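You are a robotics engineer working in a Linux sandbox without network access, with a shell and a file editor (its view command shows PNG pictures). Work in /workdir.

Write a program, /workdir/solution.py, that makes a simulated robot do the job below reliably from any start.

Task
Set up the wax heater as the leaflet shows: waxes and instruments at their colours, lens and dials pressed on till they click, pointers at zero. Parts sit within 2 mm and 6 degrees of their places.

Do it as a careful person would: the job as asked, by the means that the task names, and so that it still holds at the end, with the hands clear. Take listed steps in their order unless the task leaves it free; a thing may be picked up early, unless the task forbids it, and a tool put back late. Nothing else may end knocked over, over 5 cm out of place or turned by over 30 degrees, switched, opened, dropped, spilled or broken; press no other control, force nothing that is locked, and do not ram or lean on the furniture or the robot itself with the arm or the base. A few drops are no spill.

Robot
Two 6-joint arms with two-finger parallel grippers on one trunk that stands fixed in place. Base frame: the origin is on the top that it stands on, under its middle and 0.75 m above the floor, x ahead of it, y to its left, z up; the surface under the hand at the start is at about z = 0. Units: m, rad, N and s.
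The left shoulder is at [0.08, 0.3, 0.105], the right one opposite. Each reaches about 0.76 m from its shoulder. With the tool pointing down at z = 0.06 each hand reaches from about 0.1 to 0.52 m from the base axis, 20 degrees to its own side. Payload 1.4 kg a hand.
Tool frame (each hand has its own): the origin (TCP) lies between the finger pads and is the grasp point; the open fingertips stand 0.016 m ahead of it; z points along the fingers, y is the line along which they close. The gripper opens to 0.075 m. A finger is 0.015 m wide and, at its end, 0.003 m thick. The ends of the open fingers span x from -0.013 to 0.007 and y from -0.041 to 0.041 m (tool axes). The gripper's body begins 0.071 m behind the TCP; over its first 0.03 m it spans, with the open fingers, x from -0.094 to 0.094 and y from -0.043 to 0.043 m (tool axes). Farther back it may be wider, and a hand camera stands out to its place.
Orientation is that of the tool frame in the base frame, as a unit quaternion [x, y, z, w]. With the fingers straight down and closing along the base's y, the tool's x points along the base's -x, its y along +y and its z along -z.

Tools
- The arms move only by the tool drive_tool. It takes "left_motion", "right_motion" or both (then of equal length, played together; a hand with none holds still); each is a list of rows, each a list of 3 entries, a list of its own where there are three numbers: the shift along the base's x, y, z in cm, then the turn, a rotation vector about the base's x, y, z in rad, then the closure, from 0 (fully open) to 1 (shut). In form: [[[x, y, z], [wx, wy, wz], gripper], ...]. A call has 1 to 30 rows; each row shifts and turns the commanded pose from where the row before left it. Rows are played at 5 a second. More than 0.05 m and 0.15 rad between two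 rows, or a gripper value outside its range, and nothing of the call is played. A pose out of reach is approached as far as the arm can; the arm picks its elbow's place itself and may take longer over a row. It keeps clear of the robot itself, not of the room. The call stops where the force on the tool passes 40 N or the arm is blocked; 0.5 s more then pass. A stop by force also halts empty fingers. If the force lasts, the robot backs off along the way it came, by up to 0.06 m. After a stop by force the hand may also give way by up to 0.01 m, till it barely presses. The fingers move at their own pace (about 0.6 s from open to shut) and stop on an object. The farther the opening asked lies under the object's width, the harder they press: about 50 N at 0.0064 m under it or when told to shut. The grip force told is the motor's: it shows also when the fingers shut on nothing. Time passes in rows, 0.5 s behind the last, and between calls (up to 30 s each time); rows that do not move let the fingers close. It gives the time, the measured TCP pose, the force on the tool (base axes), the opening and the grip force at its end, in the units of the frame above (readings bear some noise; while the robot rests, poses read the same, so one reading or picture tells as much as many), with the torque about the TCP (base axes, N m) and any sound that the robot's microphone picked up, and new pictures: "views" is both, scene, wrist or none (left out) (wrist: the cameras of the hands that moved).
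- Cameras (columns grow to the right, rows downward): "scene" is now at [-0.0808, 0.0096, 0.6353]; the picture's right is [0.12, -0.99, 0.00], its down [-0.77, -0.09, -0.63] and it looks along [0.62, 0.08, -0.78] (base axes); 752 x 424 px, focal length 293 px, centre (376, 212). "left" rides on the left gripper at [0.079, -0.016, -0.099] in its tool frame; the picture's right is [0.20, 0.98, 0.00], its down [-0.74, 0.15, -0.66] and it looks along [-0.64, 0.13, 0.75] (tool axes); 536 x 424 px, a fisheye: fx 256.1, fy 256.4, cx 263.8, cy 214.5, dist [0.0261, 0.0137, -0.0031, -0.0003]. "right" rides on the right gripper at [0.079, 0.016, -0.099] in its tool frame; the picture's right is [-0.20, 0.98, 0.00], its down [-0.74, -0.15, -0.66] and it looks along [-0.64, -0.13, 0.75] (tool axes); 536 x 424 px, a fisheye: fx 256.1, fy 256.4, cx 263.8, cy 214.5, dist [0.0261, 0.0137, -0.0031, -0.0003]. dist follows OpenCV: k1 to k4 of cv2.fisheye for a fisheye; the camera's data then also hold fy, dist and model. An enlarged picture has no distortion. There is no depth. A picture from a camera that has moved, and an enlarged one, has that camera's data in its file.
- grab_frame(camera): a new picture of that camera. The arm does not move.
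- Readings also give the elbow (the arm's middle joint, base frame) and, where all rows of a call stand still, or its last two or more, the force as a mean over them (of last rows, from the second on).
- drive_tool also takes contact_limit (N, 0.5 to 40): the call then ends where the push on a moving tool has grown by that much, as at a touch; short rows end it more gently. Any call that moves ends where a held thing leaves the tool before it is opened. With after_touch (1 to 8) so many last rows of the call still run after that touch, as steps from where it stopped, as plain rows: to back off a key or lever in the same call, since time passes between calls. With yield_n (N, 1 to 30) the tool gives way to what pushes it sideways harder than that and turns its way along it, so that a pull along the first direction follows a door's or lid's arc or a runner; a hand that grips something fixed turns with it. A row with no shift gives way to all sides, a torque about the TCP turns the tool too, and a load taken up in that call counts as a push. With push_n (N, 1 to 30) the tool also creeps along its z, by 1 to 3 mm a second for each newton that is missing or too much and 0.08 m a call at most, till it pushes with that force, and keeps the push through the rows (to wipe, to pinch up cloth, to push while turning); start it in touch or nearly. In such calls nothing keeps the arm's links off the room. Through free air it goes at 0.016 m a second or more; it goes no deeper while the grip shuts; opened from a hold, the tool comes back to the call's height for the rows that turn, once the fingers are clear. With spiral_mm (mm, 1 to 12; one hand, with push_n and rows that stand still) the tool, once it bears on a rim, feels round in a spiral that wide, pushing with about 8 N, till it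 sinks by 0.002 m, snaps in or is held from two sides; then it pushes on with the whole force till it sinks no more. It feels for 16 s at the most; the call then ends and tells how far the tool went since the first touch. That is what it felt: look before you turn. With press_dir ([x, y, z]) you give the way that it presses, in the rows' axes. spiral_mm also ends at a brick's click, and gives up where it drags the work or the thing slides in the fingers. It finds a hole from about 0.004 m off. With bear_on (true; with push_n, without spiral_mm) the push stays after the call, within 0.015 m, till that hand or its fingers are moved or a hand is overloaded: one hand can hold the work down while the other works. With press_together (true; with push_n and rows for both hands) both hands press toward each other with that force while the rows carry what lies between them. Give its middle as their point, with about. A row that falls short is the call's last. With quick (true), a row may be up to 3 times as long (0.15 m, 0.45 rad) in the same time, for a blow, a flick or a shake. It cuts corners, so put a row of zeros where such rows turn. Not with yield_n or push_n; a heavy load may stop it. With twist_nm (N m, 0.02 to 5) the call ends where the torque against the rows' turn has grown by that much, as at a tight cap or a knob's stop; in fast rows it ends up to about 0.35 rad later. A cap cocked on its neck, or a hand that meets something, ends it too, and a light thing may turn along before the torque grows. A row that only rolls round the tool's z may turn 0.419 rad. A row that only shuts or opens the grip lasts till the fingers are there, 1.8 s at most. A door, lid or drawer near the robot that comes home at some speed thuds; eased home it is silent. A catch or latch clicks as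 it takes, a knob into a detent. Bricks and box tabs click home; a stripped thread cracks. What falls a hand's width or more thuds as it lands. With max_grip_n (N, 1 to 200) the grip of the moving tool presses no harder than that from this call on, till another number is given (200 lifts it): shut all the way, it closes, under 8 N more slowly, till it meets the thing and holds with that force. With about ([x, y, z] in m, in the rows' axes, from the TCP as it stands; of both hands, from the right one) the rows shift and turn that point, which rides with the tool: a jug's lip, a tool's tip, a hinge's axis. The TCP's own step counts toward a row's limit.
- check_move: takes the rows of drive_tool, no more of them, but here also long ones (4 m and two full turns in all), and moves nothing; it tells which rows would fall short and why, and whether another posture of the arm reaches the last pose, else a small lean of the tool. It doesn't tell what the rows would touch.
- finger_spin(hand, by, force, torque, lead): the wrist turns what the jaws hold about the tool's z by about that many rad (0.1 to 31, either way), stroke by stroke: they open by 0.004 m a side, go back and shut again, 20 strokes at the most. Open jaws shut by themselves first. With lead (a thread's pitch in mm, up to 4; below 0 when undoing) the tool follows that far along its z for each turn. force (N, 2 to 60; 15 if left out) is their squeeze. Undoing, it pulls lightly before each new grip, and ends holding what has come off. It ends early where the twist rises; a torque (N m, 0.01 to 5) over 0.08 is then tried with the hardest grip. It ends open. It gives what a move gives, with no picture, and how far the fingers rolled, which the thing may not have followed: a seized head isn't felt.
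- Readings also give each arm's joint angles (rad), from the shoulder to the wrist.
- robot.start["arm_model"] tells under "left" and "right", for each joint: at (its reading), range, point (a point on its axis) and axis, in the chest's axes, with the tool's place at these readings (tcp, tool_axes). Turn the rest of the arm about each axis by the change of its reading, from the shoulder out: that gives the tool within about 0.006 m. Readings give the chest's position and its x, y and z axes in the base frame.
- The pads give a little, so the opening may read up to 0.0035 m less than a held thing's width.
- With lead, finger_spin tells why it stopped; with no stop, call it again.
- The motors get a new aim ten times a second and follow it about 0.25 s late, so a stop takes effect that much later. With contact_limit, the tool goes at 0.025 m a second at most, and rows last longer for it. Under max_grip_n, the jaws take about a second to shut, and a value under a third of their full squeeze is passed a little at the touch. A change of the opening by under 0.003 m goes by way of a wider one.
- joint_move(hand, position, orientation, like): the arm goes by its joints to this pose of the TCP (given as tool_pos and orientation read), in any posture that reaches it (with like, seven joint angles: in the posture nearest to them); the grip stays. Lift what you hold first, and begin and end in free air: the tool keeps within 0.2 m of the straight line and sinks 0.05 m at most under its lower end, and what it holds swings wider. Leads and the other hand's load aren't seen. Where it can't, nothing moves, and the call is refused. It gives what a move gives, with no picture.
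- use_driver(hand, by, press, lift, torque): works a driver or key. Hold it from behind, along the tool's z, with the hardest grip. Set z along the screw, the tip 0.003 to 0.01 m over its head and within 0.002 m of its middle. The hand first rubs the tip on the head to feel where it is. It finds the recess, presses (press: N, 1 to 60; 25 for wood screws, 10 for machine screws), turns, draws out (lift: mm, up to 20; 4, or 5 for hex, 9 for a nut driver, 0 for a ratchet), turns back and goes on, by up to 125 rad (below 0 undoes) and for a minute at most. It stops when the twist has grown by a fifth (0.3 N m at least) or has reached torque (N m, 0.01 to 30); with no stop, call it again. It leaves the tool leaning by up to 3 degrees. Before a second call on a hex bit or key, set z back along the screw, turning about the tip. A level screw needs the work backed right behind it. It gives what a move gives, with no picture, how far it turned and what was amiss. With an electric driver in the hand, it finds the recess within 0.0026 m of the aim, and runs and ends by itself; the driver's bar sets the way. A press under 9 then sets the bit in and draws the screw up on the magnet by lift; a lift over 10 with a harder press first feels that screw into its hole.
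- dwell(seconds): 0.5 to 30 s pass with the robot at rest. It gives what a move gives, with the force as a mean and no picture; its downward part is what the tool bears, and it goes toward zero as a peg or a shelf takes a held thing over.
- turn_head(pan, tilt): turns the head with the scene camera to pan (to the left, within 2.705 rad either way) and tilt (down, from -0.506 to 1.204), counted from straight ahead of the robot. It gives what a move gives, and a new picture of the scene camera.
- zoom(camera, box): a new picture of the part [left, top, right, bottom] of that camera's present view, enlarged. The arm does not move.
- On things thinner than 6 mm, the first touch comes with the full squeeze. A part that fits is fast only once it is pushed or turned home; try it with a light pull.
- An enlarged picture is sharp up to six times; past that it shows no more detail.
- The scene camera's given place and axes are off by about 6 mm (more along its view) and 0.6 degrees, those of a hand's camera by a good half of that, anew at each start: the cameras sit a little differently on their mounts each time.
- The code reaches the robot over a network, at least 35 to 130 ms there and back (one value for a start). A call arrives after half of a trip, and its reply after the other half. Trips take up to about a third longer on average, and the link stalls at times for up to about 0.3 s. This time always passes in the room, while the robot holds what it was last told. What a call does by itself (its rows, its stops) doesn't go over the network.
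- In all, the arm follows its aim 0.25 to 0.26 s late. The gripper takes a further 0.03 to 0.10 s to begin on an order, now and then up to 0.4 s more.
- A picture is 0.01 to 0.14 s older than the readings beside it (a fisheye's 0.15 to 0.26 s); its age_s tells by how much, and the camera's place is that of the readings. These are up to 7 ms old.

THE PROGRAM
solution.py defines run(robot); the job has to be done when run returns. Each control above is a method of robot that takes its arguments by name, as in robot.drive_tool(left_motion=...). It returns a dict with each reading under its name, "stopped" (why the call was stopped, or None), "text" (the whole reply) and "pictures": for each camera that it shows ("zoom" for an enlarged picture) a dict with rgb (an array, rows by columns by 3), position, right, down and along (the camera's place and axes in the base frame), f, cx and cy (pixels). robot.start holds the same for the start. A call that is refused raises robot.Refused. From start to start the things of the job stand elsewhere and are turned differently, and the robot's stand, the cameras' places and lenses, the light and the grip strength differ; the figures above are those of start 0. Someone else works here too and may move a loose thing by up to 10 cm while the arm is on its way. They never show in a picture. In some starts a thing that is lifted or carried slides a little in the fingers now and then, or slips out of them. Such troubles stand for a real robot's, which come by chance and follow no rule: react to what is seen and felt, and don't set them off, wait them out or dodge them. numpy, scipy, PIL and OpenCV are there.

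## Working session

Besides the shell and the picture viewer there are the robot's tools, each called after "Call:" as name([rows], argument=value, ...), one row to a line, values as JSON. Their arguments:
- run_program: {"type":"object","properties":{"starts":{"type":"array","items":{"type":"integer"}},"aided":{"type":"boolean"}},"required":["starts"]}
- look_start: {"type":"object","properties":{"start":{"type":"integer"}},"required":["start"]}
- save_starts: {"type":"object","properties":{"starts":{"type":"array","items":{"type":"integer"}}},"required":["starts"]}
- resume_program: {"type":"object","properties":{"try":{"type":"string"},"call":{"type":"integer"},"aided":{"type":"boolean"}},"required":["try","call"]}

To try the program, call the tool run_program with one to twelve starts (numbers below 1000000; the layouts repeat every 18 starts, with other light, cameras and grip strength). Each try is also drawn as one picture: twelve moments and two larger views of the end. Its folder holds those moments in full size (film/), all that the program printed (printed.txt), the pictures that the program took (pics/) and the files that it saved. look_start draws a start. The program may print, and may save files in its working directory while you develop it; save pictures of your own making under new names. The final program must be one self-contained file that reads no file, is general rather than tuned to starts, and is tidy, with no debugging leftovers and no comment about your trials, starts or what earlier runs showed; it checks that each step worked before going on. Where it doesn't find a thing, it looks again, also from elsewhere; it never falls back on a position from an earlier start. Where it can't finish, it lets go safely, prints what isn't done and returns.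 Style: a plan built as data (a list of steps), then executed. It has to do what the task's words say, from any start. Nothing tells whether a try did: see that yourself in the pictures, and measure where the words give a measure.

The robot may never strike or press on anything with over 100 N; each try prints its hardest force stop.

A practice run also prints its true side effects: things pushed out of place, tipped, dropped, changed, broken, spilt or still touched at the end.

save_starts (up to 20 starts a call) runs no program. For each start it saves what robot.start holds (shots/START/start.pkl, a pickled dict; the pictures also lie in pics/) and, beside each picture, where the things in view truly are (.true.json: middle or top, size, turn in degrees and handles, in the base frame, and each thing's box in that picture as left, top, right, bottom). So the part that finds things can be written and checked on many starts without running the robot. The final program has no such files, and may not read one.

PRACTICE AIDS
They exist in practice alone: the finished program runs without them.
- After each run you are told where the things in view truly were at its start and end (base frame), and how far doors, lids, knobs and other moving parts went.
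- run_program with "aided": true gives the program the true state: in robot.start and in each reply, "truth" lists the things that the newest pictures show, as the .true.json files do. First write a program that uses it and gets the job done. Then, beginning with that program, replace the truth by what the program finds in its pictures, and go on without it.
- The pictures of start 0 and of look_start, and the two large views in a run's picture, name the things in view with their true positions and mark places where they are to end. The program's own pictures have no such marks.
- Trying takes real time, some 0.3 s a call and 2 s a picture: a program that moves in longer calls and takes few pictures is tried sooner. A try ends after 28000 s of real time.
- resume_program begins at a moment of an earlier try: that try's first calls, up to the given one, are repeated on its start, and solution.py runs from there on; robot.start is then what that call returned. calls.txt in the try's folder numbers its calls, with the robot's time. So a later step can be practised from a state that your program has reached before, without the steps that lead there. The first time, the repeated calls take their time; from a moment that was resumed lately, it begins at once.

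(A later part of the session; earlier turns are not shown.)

View /tmp/a.png

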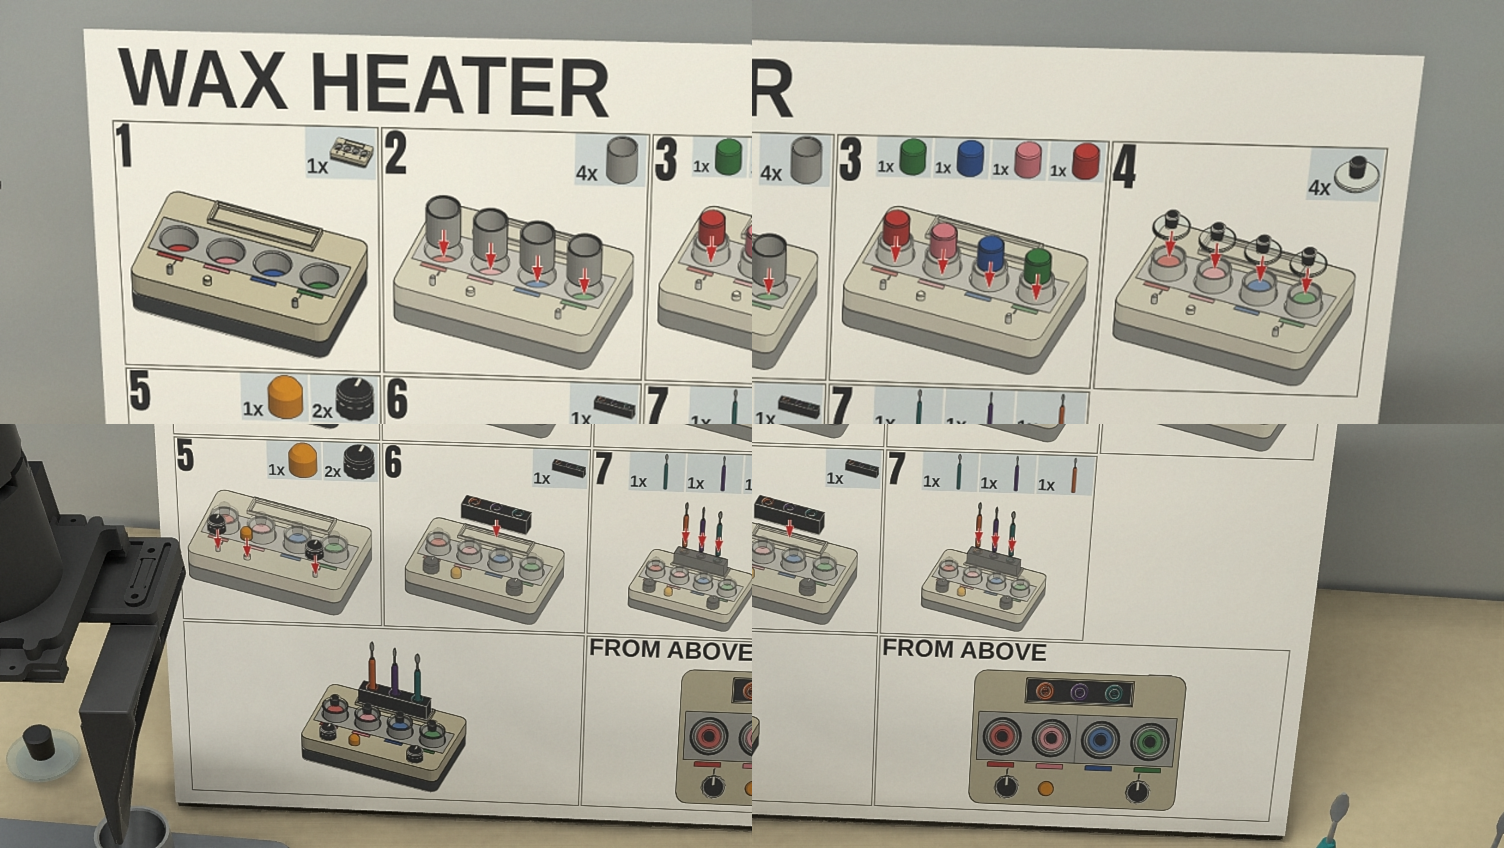

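View /tmp/b.png

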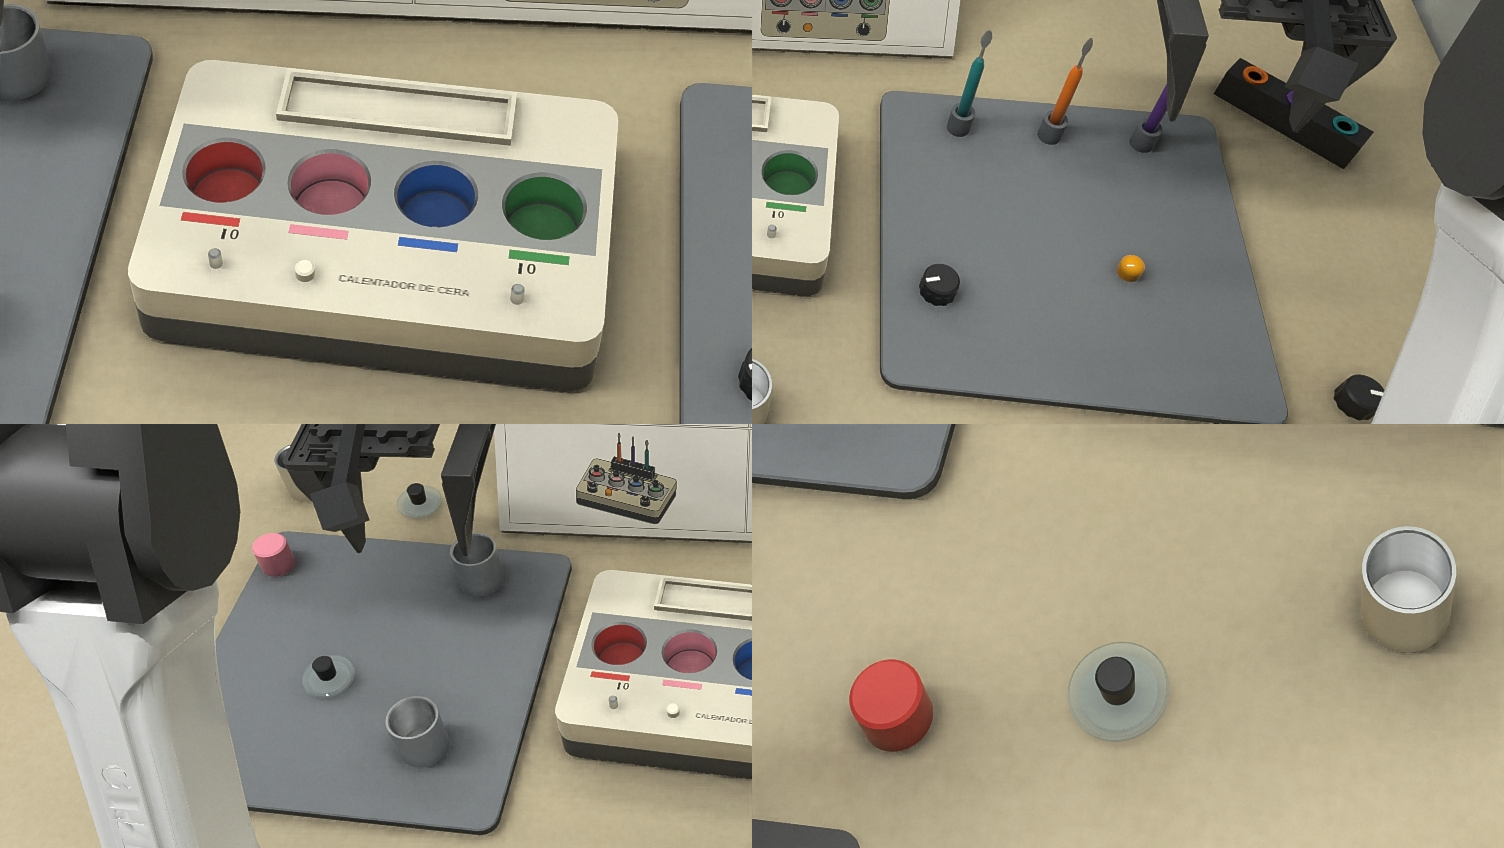

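```bash
cd /workdir; python3 -c "
import cv2,numpy as np
a=[cv2.imread('shots/%d/pics/000_scene.png'%i) for i in range(18)]
for k in range(3):
  b=a[6*k:6*k+6]
  cv2.imwrite('/tmp/s%d.png'%k,np.vstack([np.hstack(b[i:i+2]) for i in (0,2,4)]))
"
python3 - <<'EOF'
import json,glob
for s in range(18):
    seen={}
    for c in ['scene','left','right']:
        d=json.load(open(f'/workdir/shots/{s}/pics/000_{c}.true.json'))
        for t in d['things']:
            seen[(t['name'],tuple(t['centre']))]=t
    print('---',s,len(seen))
    print('; '.join('%s %s y%d%s'%(t['name'].replace('waxing instrument','I').replace('steel wax ','').replace('wax plug','W').replace('clear pot ',''),t['centre'],t['yaw'],(' TILT%d'%t['tilt']) if t['tilt'] else '') for t in seen.values()))
EOF
```

```text
--- 0 16
wax heater [0.368, 0.068, 0.028] y-92; pot [0.55, 0.464, 0.019] y-121; red W [0.139, 0.2, 0.013] y-113; lid [0.538, 0.358, 0.012] y107; pot [0.291, 0.277, 0.027] y-174; pink W [0.45, 0.45, 0.021] y-88; lid [0.352, 0.512, 0.012] y170; pot [0.452, 0.278, 0.027] y165; blue W [0.284, 0.482, 0.017] y132 TILT24; lid [0.157, 0.117, 0.012] y74; pot [0.205, 0.01, 0.019] y44; green W [0.078, 0.464, 0.013] y28; lid [0.34, 0.365, 0.02] y-93; instrument stand [0.495, -0.398, 0.015] y-129; orange I [0.455, -0.21, 0.062] y-90; purple I [0.455, -0.28, 0.062] y-90
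--- 1 16
wax heater [0.371, -0.14, 0.028] y-91; pot [0.384, 0.192, 0.027] y143; red W [0.538, 0.251, 0.013] y-84; lid [0.357, -0.001, 0.015] y-10 TILT22; pot [0.369, 0.09, 0.027] y-141; pink W [0.505, 0.167, 0.013] y-12; lid [0.306, 0.147, 0.02] y-95; pot [0.376, 0.308, 0.019] y-54; blue W [0.148, 0.248, 0.013] y-56; lid [0.472, 0.247, 0.02] y44; pot [0.453, 0.082, 0.027] y-84; green W [0.213, -0.047, 0.013] y-2; lid [0.123, -0.025, 0.012] y6; instrument stand [0.155, -0.164, 0.015] y-125; orange I [0.455, -0.41, 0.062] y-90; purple I [0.455, -0.48, 0.062] y-90
--- 2 16
wax heater [0.333, -0.142, 0.028] y-96; pot [0.349, 0.133, 0.027] y-100; red W [0.165, 0.291, 0.013] y-168; lid [0.158, -0.127, 0.012] y-59; pot [0.152, 0.185, 0.019] y106; pink W [0.2, 0.079, 0.013] y91 TILT90; lid [0.323, 0.056, 0.02] y-18; pot [0.282, 0.227, 0.027] y-81; blue W [0.462, -0.111, 0.013] y-37; lid [0.395, 0.327, 0.012] y29; pot [0.416, 0.085, 0.027] y-53; green W [0.077, 0.028, 0.013] y-56; lid [0.543, 0.231, 0.012] y-11; instrument stand [0.186, -0.489, 0.015] y-83; orange I [0.455, -0.41, 0.062] y-90; purple I [0.455, -0.48, 0.062] y-90
--- 3 16
wax heater [0.385, 0.008, 0.028] y-92; red W [0.52, 0.376, 0.013] y85 TILT90; pot [0.436, 0.47, 0.019] y139; pink W [0.333, 0.45, 0.013] y179 TILT90; lid [0.245, -0.004, 0.012] y98; pot [0.277, 0.32, 0.027] y-165; blue W [0.545, 0.296, 0.013] y61; lid [0.254, 0.1, 0.012] y145; pot [0.179, 0.13, 0.019] y151; green W [0.339, 0.231, 0.021] y28; lid [0.371, 0.367, 0.02] y69; instrument stand [0.38, -0.437, 0.015] y3; orange I [0.433, -0.256, 0.062] y-91; purple I [0.432, -0.326, 0.062] y-91; teal I [0.434, -0.186, 0.062] y-91; heater dial [0.246, -0.213, 0.016] y-23
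--- 4 16
wax heater [0.315, 0.015, 0.028] y-90; pot [0.423, 0.416, 0.027] y-90; red W [0.511, 0.356, 0.013] y-12; pot [0.455, 0.291, 0.023] y82 TILT16; pink W [0.334, 0.342, 0.021] y-53; lid [0.211, 0.196, 0.02] y-29; pot [0.112, 0.436, 0.019] y-12; blue W [0.425, -0.015, 0.013] y120; lid [0.493, 0.468, 0.012] y115; pot [0.237, 0.263, 0.027] y-9; green W [0.197, 0.04, 0.013] y46; lid [0.282, 0.185, 0.02] y94; instrument stand [0.525, -0.273, 0.015] y-95; orange I [0.405, -0.26, 0.062] y-90; purple I [0.405, -0.33, 0.062] y-90; teal I [0.405, -0.19, 0.062] y-90
--- 5 16
wax heater [0.35, -0.142, 0.028] y-94; pot [0.472, -0.186, 0.019] y-70; red W [0.31, 0.245, 0.021] y135; lid [0.298, 0.35, 0.012] y74; pot [0.317, 0.012, 0.027] y113; pink W [0.518, 0.175, 0.013] y90 TILT90; lid [0.16, -0.111, 0.012] y147; pot [0.103, 0.114, 0.019] y35; blue W [0.521, 0.221, 0.013] y85 TILT90; lid [0.186, 0.167, 0.012] y-71; pot [0.408, 0.19, 0.027] y40; green W [0.218, -0.115, 0.013] y-2; lid [0.38, 0.279, 0.016] y78 TILT26; instrument stand [0.478, -0.574, 0.011] y172 TILT90; orange I [0.455, -0.41, 0.062] y-90; purple I [0.455, -0.48, 0.062] y-90
--- 6 16
wax heater [0.402, -0.223, 0.028] y-94; pot [0.32, 0.019, 0.027] y-162; red W [0.404, -0.069, 0.021] y0; lid [0.116, 0.15, 0.012] y-3; pot [0.274, 0.223, 0.019] y-178; pink W [0.272, -0.078, 0.021] y90; lid [0.111, -0.114, 0.012] y26; pot [0.196, -0.171, 0.019] y59; blue W [0.481, -0.036, 0.021] y32; lid [0.566, 0.149, 0.012] y72; pot [0.508, 0.017, 0.023] y9 TILT15; green W [0.09, 0.043, 0.013] y-78; lid [0.218, -0.331, 0.012] y68; instrument stand [0.523, -0.571, 0.015] y106; orange I [0.434, -0.535, 0.062] y-83; purple I [0.443, -0.605, 0.062] y-83
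--- 7 16
wax heater [0.344, -0.254, 0.028] y173; pot [0.13, -0.076, 0.019] y-135; red W [0.153, -0.202, 0.013] y-119; lid [0.487, 0.232, 0.012] y-33; pot [0.442, -0.036, 0.027] y8; pink W [0.449, 0.13, 0.021] y177; lid [0.214, -0.052, 0.012] y112 TILT4; pot [0.374, 0.007, 0.027] y-112; blue W [0.508, 0.095, 0.013] y142; lid [0.336, -0.056, 0.019] y18; pot [0.559, 0.006, 0.019] y167; green W [0.568, 0.069, 0.013] y-30; lid [0.267, 0.129, 0.02] y-120; instrument stand [0.599, -0.62, 0.015] y-102; orange I [0.455, -0.51, 0.062] y-90; purple I [0.455, -0.58, 0.062] y-90
--- 8 16
wax heater [0.334, -0.219, 0.028] y5; pot [0.247, 0.215, 0.019] y-1; red W [0.54, 0.027, 0.013] y-17; lid [0.111, -0.057, 0.012] y93; pot [0.22, -0.067, 0.024] y104 TILT25; pink W [0.362, 0.015, 0.021] y93; lid [0.296, -0.065, 0.02] y-176; pot [0.578, 0.213, 0.019] y-43; blue W [0.451, -0.342, 0.013] y163; lid [0.176, 0.069, 0.012] y72; pot [0.283, 0.023, 0.027] y145; green W [0.114, 0.044, 0.013] y-96; lid [0.344, 0.116, 0.02] y137; instrument stand [0.392, -0.407, 0.023] y84; orange I [0.455, -0.51, 0.062] y-90; purple I [0.455, -0.58, 0.062] y-90
--- 9 16
wax heater [0.357, -0.131, 0.028] y-90; pot [0.411, 0.279, 0.024] y-14 TILT25; red W [0.524, 0.158, 0.013] y75; lid [0.27, 0.122, 0.02] y-164; pot [0.232, 0.327, 0.019] y158; pink W [0.24, -0.041, 0.013] y56; lid [0.218, -0.113, 0.012] y74; pot [0.434, 0.134, 0.027] y14; blue W [0.474, -0.088, 0.013] y-159; lid [0.123, 0.162, 0.012] y148; pot [0.22, 0.25, 0.024] y96 TILT23; green W [0.52, 0.253, 0.013] y93 TILT90; lid [0.206, -0.193, 0.012] y161; instrument stand [0.424, -0.582, 0.021] y-155 TILT12; orange I [0.458, -0.445, 0.062] y-91; purple I [0.456, -0.515, 0.062] y-91
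--- 10 16
wax heater [0.371, 0.177, 0.028] y-11; pot [0.092, 0.533, 0.019] y-75; red W [0.475, 0.402, 0.021] y2; lid [0.351, 0.645, 0.012] y-178; pot [0.29, 0.56, 0.027] y154; pot [0.184, 0.195, 0.019] y-122; blue W [0.261, 0.285, 0.013] y1 TILT90; lid [0.438, 0.527, 0.02] y22; pot [0.411, 0.343, 0.027] y122; green W [0.254, 0.467, 0.021] y7; lid [0.189, 0.067, 0.012] y-170; instrument stand [0.33, -0.284, 0.022] y-133 TILT9; orange I [0.422, -0.15, 0.062] y-91; purple I [0.421, -0.22, 0.062] y-91; teal I [0.423, -0.08, 0.062] y-91; heater dial [0.126, 0.099, 0.008] y-8
--- 11 16
wax heater [0.365, -0.035, 0.028] y-90; pot [0.16, 0.281, 0.019] y-59; red W [0.367, 0.178, 0.021] y101; lid [0.273, 0.428, 0.012] y52; pot [0.216, 0.207, 0.023] y79 TILT18; pink W [0.202, 0.288, 0.013] y85 TILT90; lid [0.301, 0.289, 0.02] y162; pot [0.411, 0.247, 0.027] y-84; blue W [0.63, 0.198, 0.013] y-21; lid [0.372, 0.361, 0.02] y126; pot [0.444, 0.347, 0.027] y-41; green W [0.492, 0.066, 0.013] y-118; lid [0.229, 0.103, 0.015] y124 TILT21; instrument stand [0.182, -0.08, 0.015] y48; orange I [0.455, -0.31, 0.062] y-90; purple I [0.455, -0.38, 0.062] y-90
--- 12 16
wax heater [0.345, -0.129, 0.028] y-86; pot [0.162, 0.207, 0.019] y-19; red W [0.354, 0.24, 0.021] y-21; lid [0.349, 0.359, 0.012] y86; pot [0.275, 0.113, 0.027] y36; pink W [0.578, 0.139, 0.013] y100; lid [0.19, -0.006, 0.012] y2; pot [0.152, 0.273, 0.019] y-155; blue W [0.232, -0.207, 0.013] y-17; lid [0.279, 0.179, 0.02] y-172; pot [0.475, -0.047, 0.019] y159; green W [0.548, 0.203, 0.013] y-19; lid [0.453, 0.344, 0.012] y155; instrument stand [0.347, -0.345, 0.023] y-103; orange I [0.453, -0.396, 0.062] y-86; purple I [0.458, -0.466, 0.062] y-86
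--- 13 16
wax heater [0.388, -0.031, 0.028] y-98; pot [0.499, 0.334, 0.024] y41 TILT25; red W [0.396, 0.287, 0.021] y3; lid [0.464, 0.453, 0.012] y111; pot [0.248, 0.179, 0.027] y-73; pink W [0.203, 0.267, 0.014] y90 TILT90; lid [0.637, 0.219, 0.012] y80; pot [0.34, 0.325, 0.027] y30; blue W [0.258, 0.05, 0.013] y-41; lid [0.44, 0.209, 0.02] y-77; pot [0.299, 0.255, 0.027] y154; green W [0.249, 0.323, 0.021] y121; lid [0.256, 0.102, 0.016] y-170 TILT29; instrument stand [0.22, -0.107, 0.015] y-30; orange I [0.447, -0.345, 0.062] y-92; purple I [0.445, -0.415, 0.062] y-92
--- 14 16
wax heater [0.385, -0.232, 0.028] y-83; pot [0.272, 0.02, 0.027] y116; red W [0.474, 0.067, 0.021] y-150; lid [0.161, -0.066, 0.012] y-166; pot [0.09, 0.127, 0.019] y174; pink W [0.409, 0.227, 0.013] y-74; lid [0.183, 0.003, 0.012] y-147; pot [0.47, -0.051, 0.027] y78; blue W [0.223, -0.244, 0.013] y95; lid [0.172, 0.181, 0.012] y166; pot [0.128, -0.142, 0.019] y-80; green W [0.308, 0.084, 0.021] y-90; lid [0.551, 0.095, 0.012] y-57; instrument stand [0.446, -0.649, 0.022] y-39 TILT11; orange I [0.459, -0.516, 0.062] y-90; purple I [0.459, -0.586, 0.062] y-90
--- 15 16
wax heater [0.399, 0.067, 0.028] y-83; pot [0.506, 0.376, 0.023] y-59 TILT17; red W [0.334, 0.5, 0.013] y-2 TILT90; lid [0.279, 0.553, 0.012] y-70; pot [0.268, 0.421, 0.027] y-37; pink W [0.455, 0.277, 0.021] y42; lid [0.43, 0.46, 0.02] y25; pot [0.144, 0.222, 0.019] y-79; blue W [0.448, 0.226, 0.021] y47; lid [0.185, 0.295, 0.012] y90; pot [0.199, 0.391, 0.019] y-127; green W [0.326, 0.405, 0.021] y145; lid [0.242, 0.005, 0.012] y-92; instrument stand [0.216, -0.3, 0.021] y-36 TILT7; orange I [0.455, -0.21, 0.062] y-90; purple I [0.455, -0.28, 0.062] y-90
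--- 16 16
wax heater [0.378, -0.03, 0.028] y-88; pot [0.452, 0.446, 0.019] y27; red W [0.095, 0.169, 0.013] y-143; lid [0.161, 0.057, 0.012] y-117; pot [0.483, 0.233, 0.027] y65; pink W [0.383, 0.448, 0.013] y123; lid [0.287, 0.344, 0.02] y67; pot [0.345, 0.202, 0.027] y-116; blue W [0.407, 0.295, 0.021] y-44; lid [0.311, 0.138, 0.02] y75; pot [0.5, 0.323, 0.024] y125 TILT24; green W [0.323, 0.409, 0.013] y71; lid [0.246, -0.048, 0.012] y31; instrument stand [0.324, -0.223, 0.023] y-154; orange I [0.444, -0.319, 0.062] y-84; purple I [0.452, -0.388, 0.062] y-84
--- 17 16
wax heater [0.401, 0.164, 0.028] y-88; pot [0.124, 0.416, 0.019] y140; red W [0.566, 0.447, 0.013] y63; lid [0.534, 0.558, 0.012] y-107; pot [0.298, 0.455, 0.027] y-80; pink W [0.244, 0.403, 0.021] y-14; lid [0.47, 0.401, 0.02] y73; pot [0.281, 0.335, 0.027] y-62; blue W [0.205, 0.125, 0.013] y132; lid [0.167, 0.49, 0.012] y-148; pot [0.4, 0.669, 0.019] y-23; green W [0.378, 0.319, 0.021] y129; lid [0.161, 0.6, 0.012] y-167; instrument stand [0.378, -0.147, 0.023] y-90; orange I [0.455, -0.11, 0.062] y-90; purple I [0.455, -0.18, 0.062] y-90
```

View /tmp/s0.png

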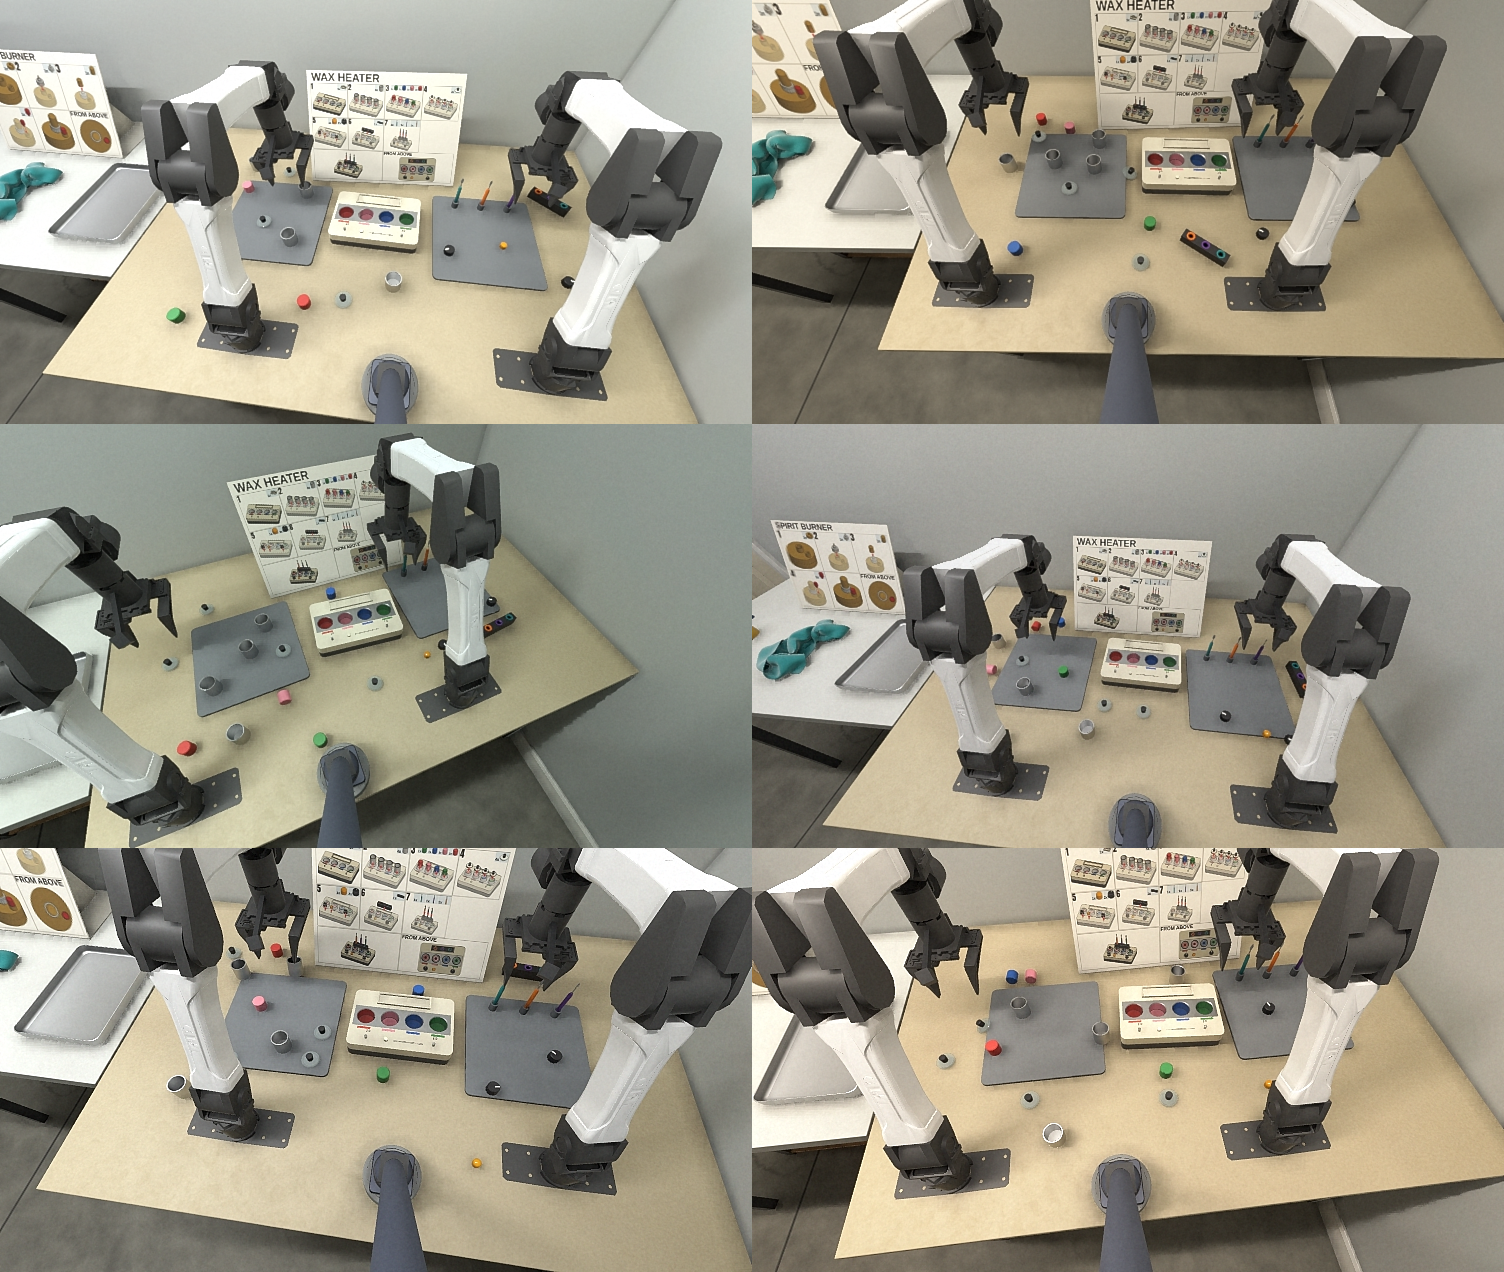

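View /tmp/s1.png

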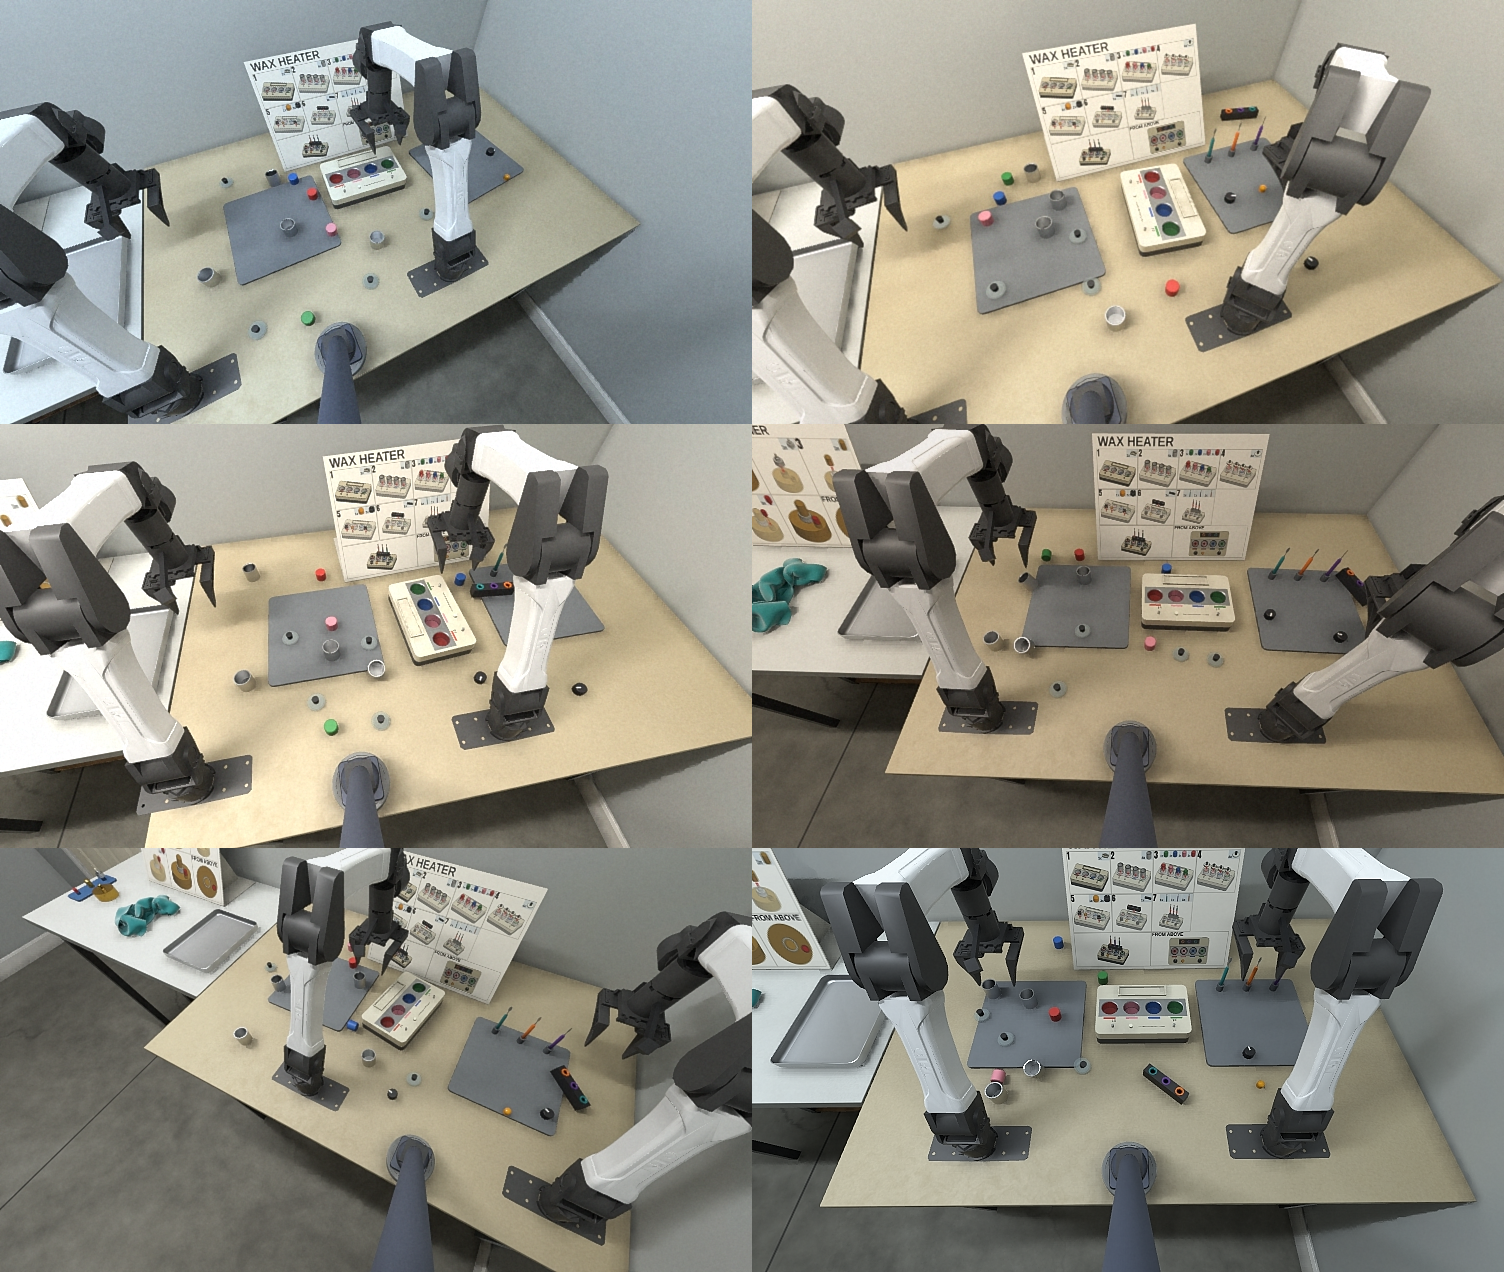

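View /tmp/s2.png

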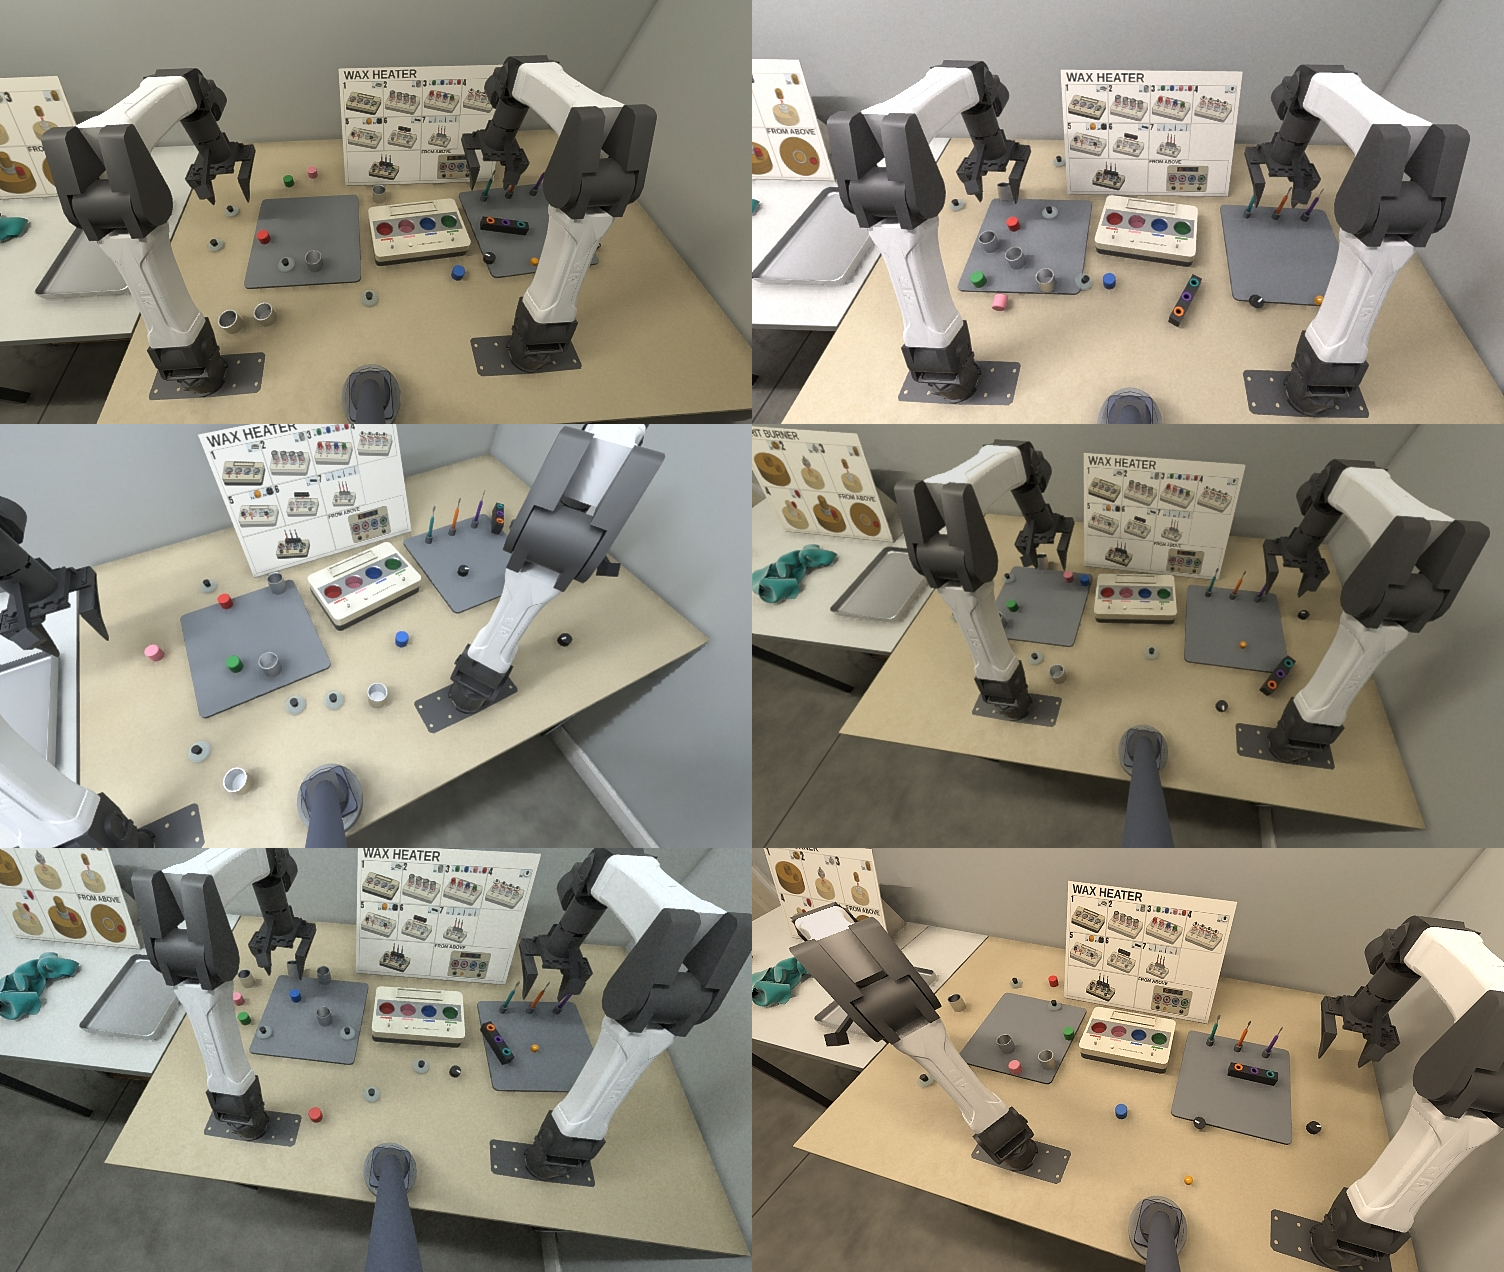

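```bash
cd /workdir
python3 - <<'EOF'
import pickle, numpy as np
np.set_printoptions(precision=4,suppress=True,linewidth=150)
from scipy.spatial.transform import Rotation as Rot
for s in range(18):
    d=pickle.load(open(f'shots/{s}/start.pkl','rb'))
    print(s,d['left_tool_pos'],d['right_tool_pos'],d['scene']['position'] if 'scene' in d else d['pictures']['scene']['position'],d['pictures']['scene']['f'],d['pictures']['left']['f'],d['pictures']['right']['f'],d['head pan, tilt'],d['chest position'])
for s in (0,7,17):
  d=pickle.load(open(f'shots/{s}/start.pkl','rb'))
  for h in ('left','right'):
    m=d['arm_model'][h]
    P=np.array(m['point']);A=np.array(m['axis']);q=np.array(m['at'])
    tcp=np.array(m['tcp']);R=np.array(m['tool_axes']).T
    tgt=np.array([0,0,0,np.pi/2,np.pi/2,np.pi/2,0])
    for i in range(7):
        if i==2: continue
        r=Rot.from_rotvec(A[i]*(tgt[i]-q[i])).as_matrix()
        P[i+1:]=(P[i+1:]-P[i])@r.T+P[i];A[i+1:]=A[i+1:]@r.T
        tcp=r@(tcp-P[i])+P[i];R=r@R
    print(s,h,P.ravel(),tcp,R.ravel())
    pc=d['pictures'][h]; Rt=Rot.from_quat(d[h+'_orientation']).as_matrix()
    print('  cam',Rt.T@(pc['position']-d[h+'_tool_pos']),Rt.T@pc['right'],Rt.T@pc['along'],pc['dist'],pc['cx'],pc['cy'])
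EOF
```

```text
0 [0.3965, 0.2967, 0.1173] [0.3975, -0.297, 0.1222] [-0.0808  0.0096  0.6353] 292.6 256.1 256.1 [0.12, 0.89] [0.0, 0.0001, 0.1051]
1 [0.3964, 0.2971, 0.117] [0.3966, -0.2966, 0.1218] [-0.0917 -0.0001  0.6223] 297.1 256.1 256.1 [-0.002, 1.065] [-0.0001, -0.0001, 0.105]
2 [0.3928, 0.2968, 0.1177] [0.3968, -0.2968, 0.1218] [-0.0925 -0.0275  0.6269] 280.6 256.1 256.1 [-0.387, 0.998] [0.0001, -0.0001, 0.1049]
3 [0.3935, 0.2965, 0.1117] [0.3985, -0.2967, 0.1246] [-0.0771  0.0079  0.6405] 257.4 256.1 256.1 [0.094, 0.826] [0.0001, -0.0001, 0.1051]
4 [0.3964, 0.2967, 0.1182] [0.3874, -0.2211, 0.1235] [-0.0936  0.0093  0.6211] 325.8 256.1 256.1 [0.14, 1.082] [-0.0001, 0.0001, 0.1049]
5 [0.3988, 0.2966, 0.1126] [0.3948, -0.2965, 0.1229] [-0.0915 -0.0079  0.6229] 324.7 256.1 256.1 [-0.115, 1.056] [-0.0001, 0.0001, 0.105]
6 [0.3954, 0.297, 0.1169] [0.3967, -0.2969, 0.122] [-0.0927 -0.0312  0.6284] 271.8 256.1 256.1 [-0.435, 0.979] [0.0001, -0.0, 0.1049]
7 [0.397, 0.2968, 0.1172] [0.2027, -0.5197, 0.1216] [-0.0861 -0.0264  0.6335] 334.6 256.1 256.1 [-0.344, 0.913] [-0.0002, -0.0001, 0.105]
8 [0.3968, 0.2966, 0.1167] [0.3961, -0.2967, 0.1223] [-0.0871 -0.0127  0.6281] 310.5 256.1 256.1 [-0.173, 0.983] [0.0002, -0.0001, 0.1051]
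9 [0.3946, 0.2972, 0.1175] [0.2113, -0.5166, 0.1219] [-0.0898  0.0026  0.6242] 297.5 256.1 256.1 [0.037, 1.038] [0.0001, -0.0, 0.1051]
10 [0.3971, 0.297, 0.1166] [0.3964, -0.2968, 0.1219] [-0.0995  0.0301  0.6216] 264.6 256.1 256.1 [0.461, 1.075] [-0.0001, -0.0001, 0.1051]
11 [0.3976, 0.2966, 0.1097] [0.3973, -0.2968, 0.1219] [-0.0913 -0.0006  0.6226] 309.4 256.1 256.1 [-0.009, 1.059] [0.0001, 0.0, 0.1049]
12 [0.3966, 0.2966, 0.1206] [0.3932, -0.2966, 0.1257] [-0.0759 -0.0055  0.6281] 313.4 256.1 256.1 [-0.066, 0.899] [-0.0, -0.0001, 0.1049]
13 [0.3966, 0.2967, 0.1168] [0.3961, -0.297, 0.1223] [-0.0786  0.002   0.6375] 331.6 256.1 256.1 [0.024, 0.862] [-0.0, -0.0001, 0.1051]
14 [0.3973, 0.2967, 0.1225] [0.179, -0.5327, 0.1224] [-0.0946 -0.0306  0.6261] 340.0 256.1 256.1 [-0.438, 1.011] [-0.0, 0.0001, 0.105]
15 [0.398, 0.297, 0.1235] [0.3959, -0.2969, 0.1218] [-0.0892  0.0104  0.6255] 271.9 256.1 256.1 [0.145, 1.018] [-0.0001, 0.0, 0.105]
16 [0.3964, 0.2969, 0.1168] [0.3969, -0.2967, 0.1218] [-0.092   0.0084  0.6226] 297.9 256.1 256.1 [0.122, 1.061] [-0.0001, 0.0001, 0.105]
17 [0.1881, 0.6279, 0.116] [0.3969, -0.2966, 0.1222] [-0.0863  0.021   0.6312] 308.6 256.1 256.1 [0.278, 0.942] [0.0, -0.0, 0.1051]
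0 left [ 0.06    0.3    -0.0409  0.08    0.2999  0.      0.08    0.2999  0.      0.08    0.3     0.264   0.325   0.2999  0.324   0.3645  0.3     0.2499
  0.325   0.3     0.2147] [0.281  0.3    0.0837] [-1.      0.0002 -0.0001  0.0001  1.     -0.0001  0.0001 -0.0001 -1.    ]
  cam [ 0.0789 -0.0162 -0.0985] [ 0.2022  0.9793 -0.0002] [-0.6435  0.1331  0.7537] [ 0.0261  0.0137 -0.0031 -0.0003] 263.8 214.5
0 right [ 0.06   -0.3    -0.0409  0.08   -0.2999  0.      0.08   -0.2999  0.      0.08   -0.3     0.2641  0.325  -0.3     0.324   0.3644 -0.3     0.2501
  0.325  -0.3     0.2148] [ 0.281  -0.3     0.0837] [-1.     -0.     -0.0001 -0.      1.      0.0001  0.0001  0.0001 -1.    ]
  cam [ 0.0791  0.0165 -0.099 ] [-0.2031  0.9791  0.0009] [-0.6429 -0.134   0.7541] [ 0.0261  0.0137 -0.0031 -0.0003] 263.8 214.5
7 left [ 0.06    0.3    -0.0409  0.08    0.2999  0.      0.08    0.2999  0.      0.08    0.2999  0.2641  0.325   0.3     0.3241  0.3645  0.3     0.25
  0.325   0.3     0.2148] [0.281  0.3    0.0837] [-1.     -0.0001  0.0001 -0.0001  1.      0.     -0.0001 -0.0001 -1.    ]
  cam [ 0.0794 -0.017  -0.0984] [ 0.2016  0.9795 -0.0017] [-0.6431  0.1337  0.7541] [ 0.0261  0.0137 -0.0031 -0.0003] 263.8 214.5
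7 right [ 0.06   -0.3    -0.0409  0.08   -0.3    -0.      0.08   -0.3    -0.      0.08   -0.2999  0.264   0.325  -0.2999  0.3241  0.3645 -0.3     0.2501
  0.325  -0.3     0.2148] [ 0.2809 -0.3     0.0837] [-1.      0.0002  0.0001  0.0002  1.     -0.     -0.0001 -0.     -1.    ]
  cam [ 0.0788  0.0161 -0.0991] [-0.2037  0.979  -0.0015] [-0.6439 -0.1327  0.7536] [ 0.0261  0.0137 -0.0031 -0.0003] 263.8 214.5
17 left [ 0.06    0.3    -0.0409  0.08    0.3     0.      0.08    0.3     0.      0.08    0.3     0.264   0.325   0.3     0.3241  0.3644  0.2999  0.2501
  0.325   0.3     0.2148] [0.281  0.2999 0.0837] [-1.      0.     -0.0002 -0.      1.     -0.      0.0001  0.     -1.    ]
  cam [ 0.0788 -0.0162 -0.0982] [ 0.201   0.9796 -0.0002] [-0.644   0.1324  0.7534] [ 0.0261  0.0137 -0.0031 -0.0003] 263.8 214.5
17 right [ 0.06   -0.3    -0.0409  0.08   -0.2999  0.      0.08   -0.2999  0.      0.08   -0.3     0.264   0.325  -0.3     0.324   0.3645 -0.3     0.25
  0.325  -0.3     0.2148] [ 0.281  -0.3     0.0837] [-1.      0.0001  0.0001  0.      1.     -0.     -0.0001 -0.     -1.    ]
  cam [ 0.0792  0.0166 -0.099 ] [-0.2037  0.979   0.0006] [-0.6436 -0.1344  0.7534] [ 0.0261  0.0137 -0.0031 -0.0003] 263.8 214.5
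```

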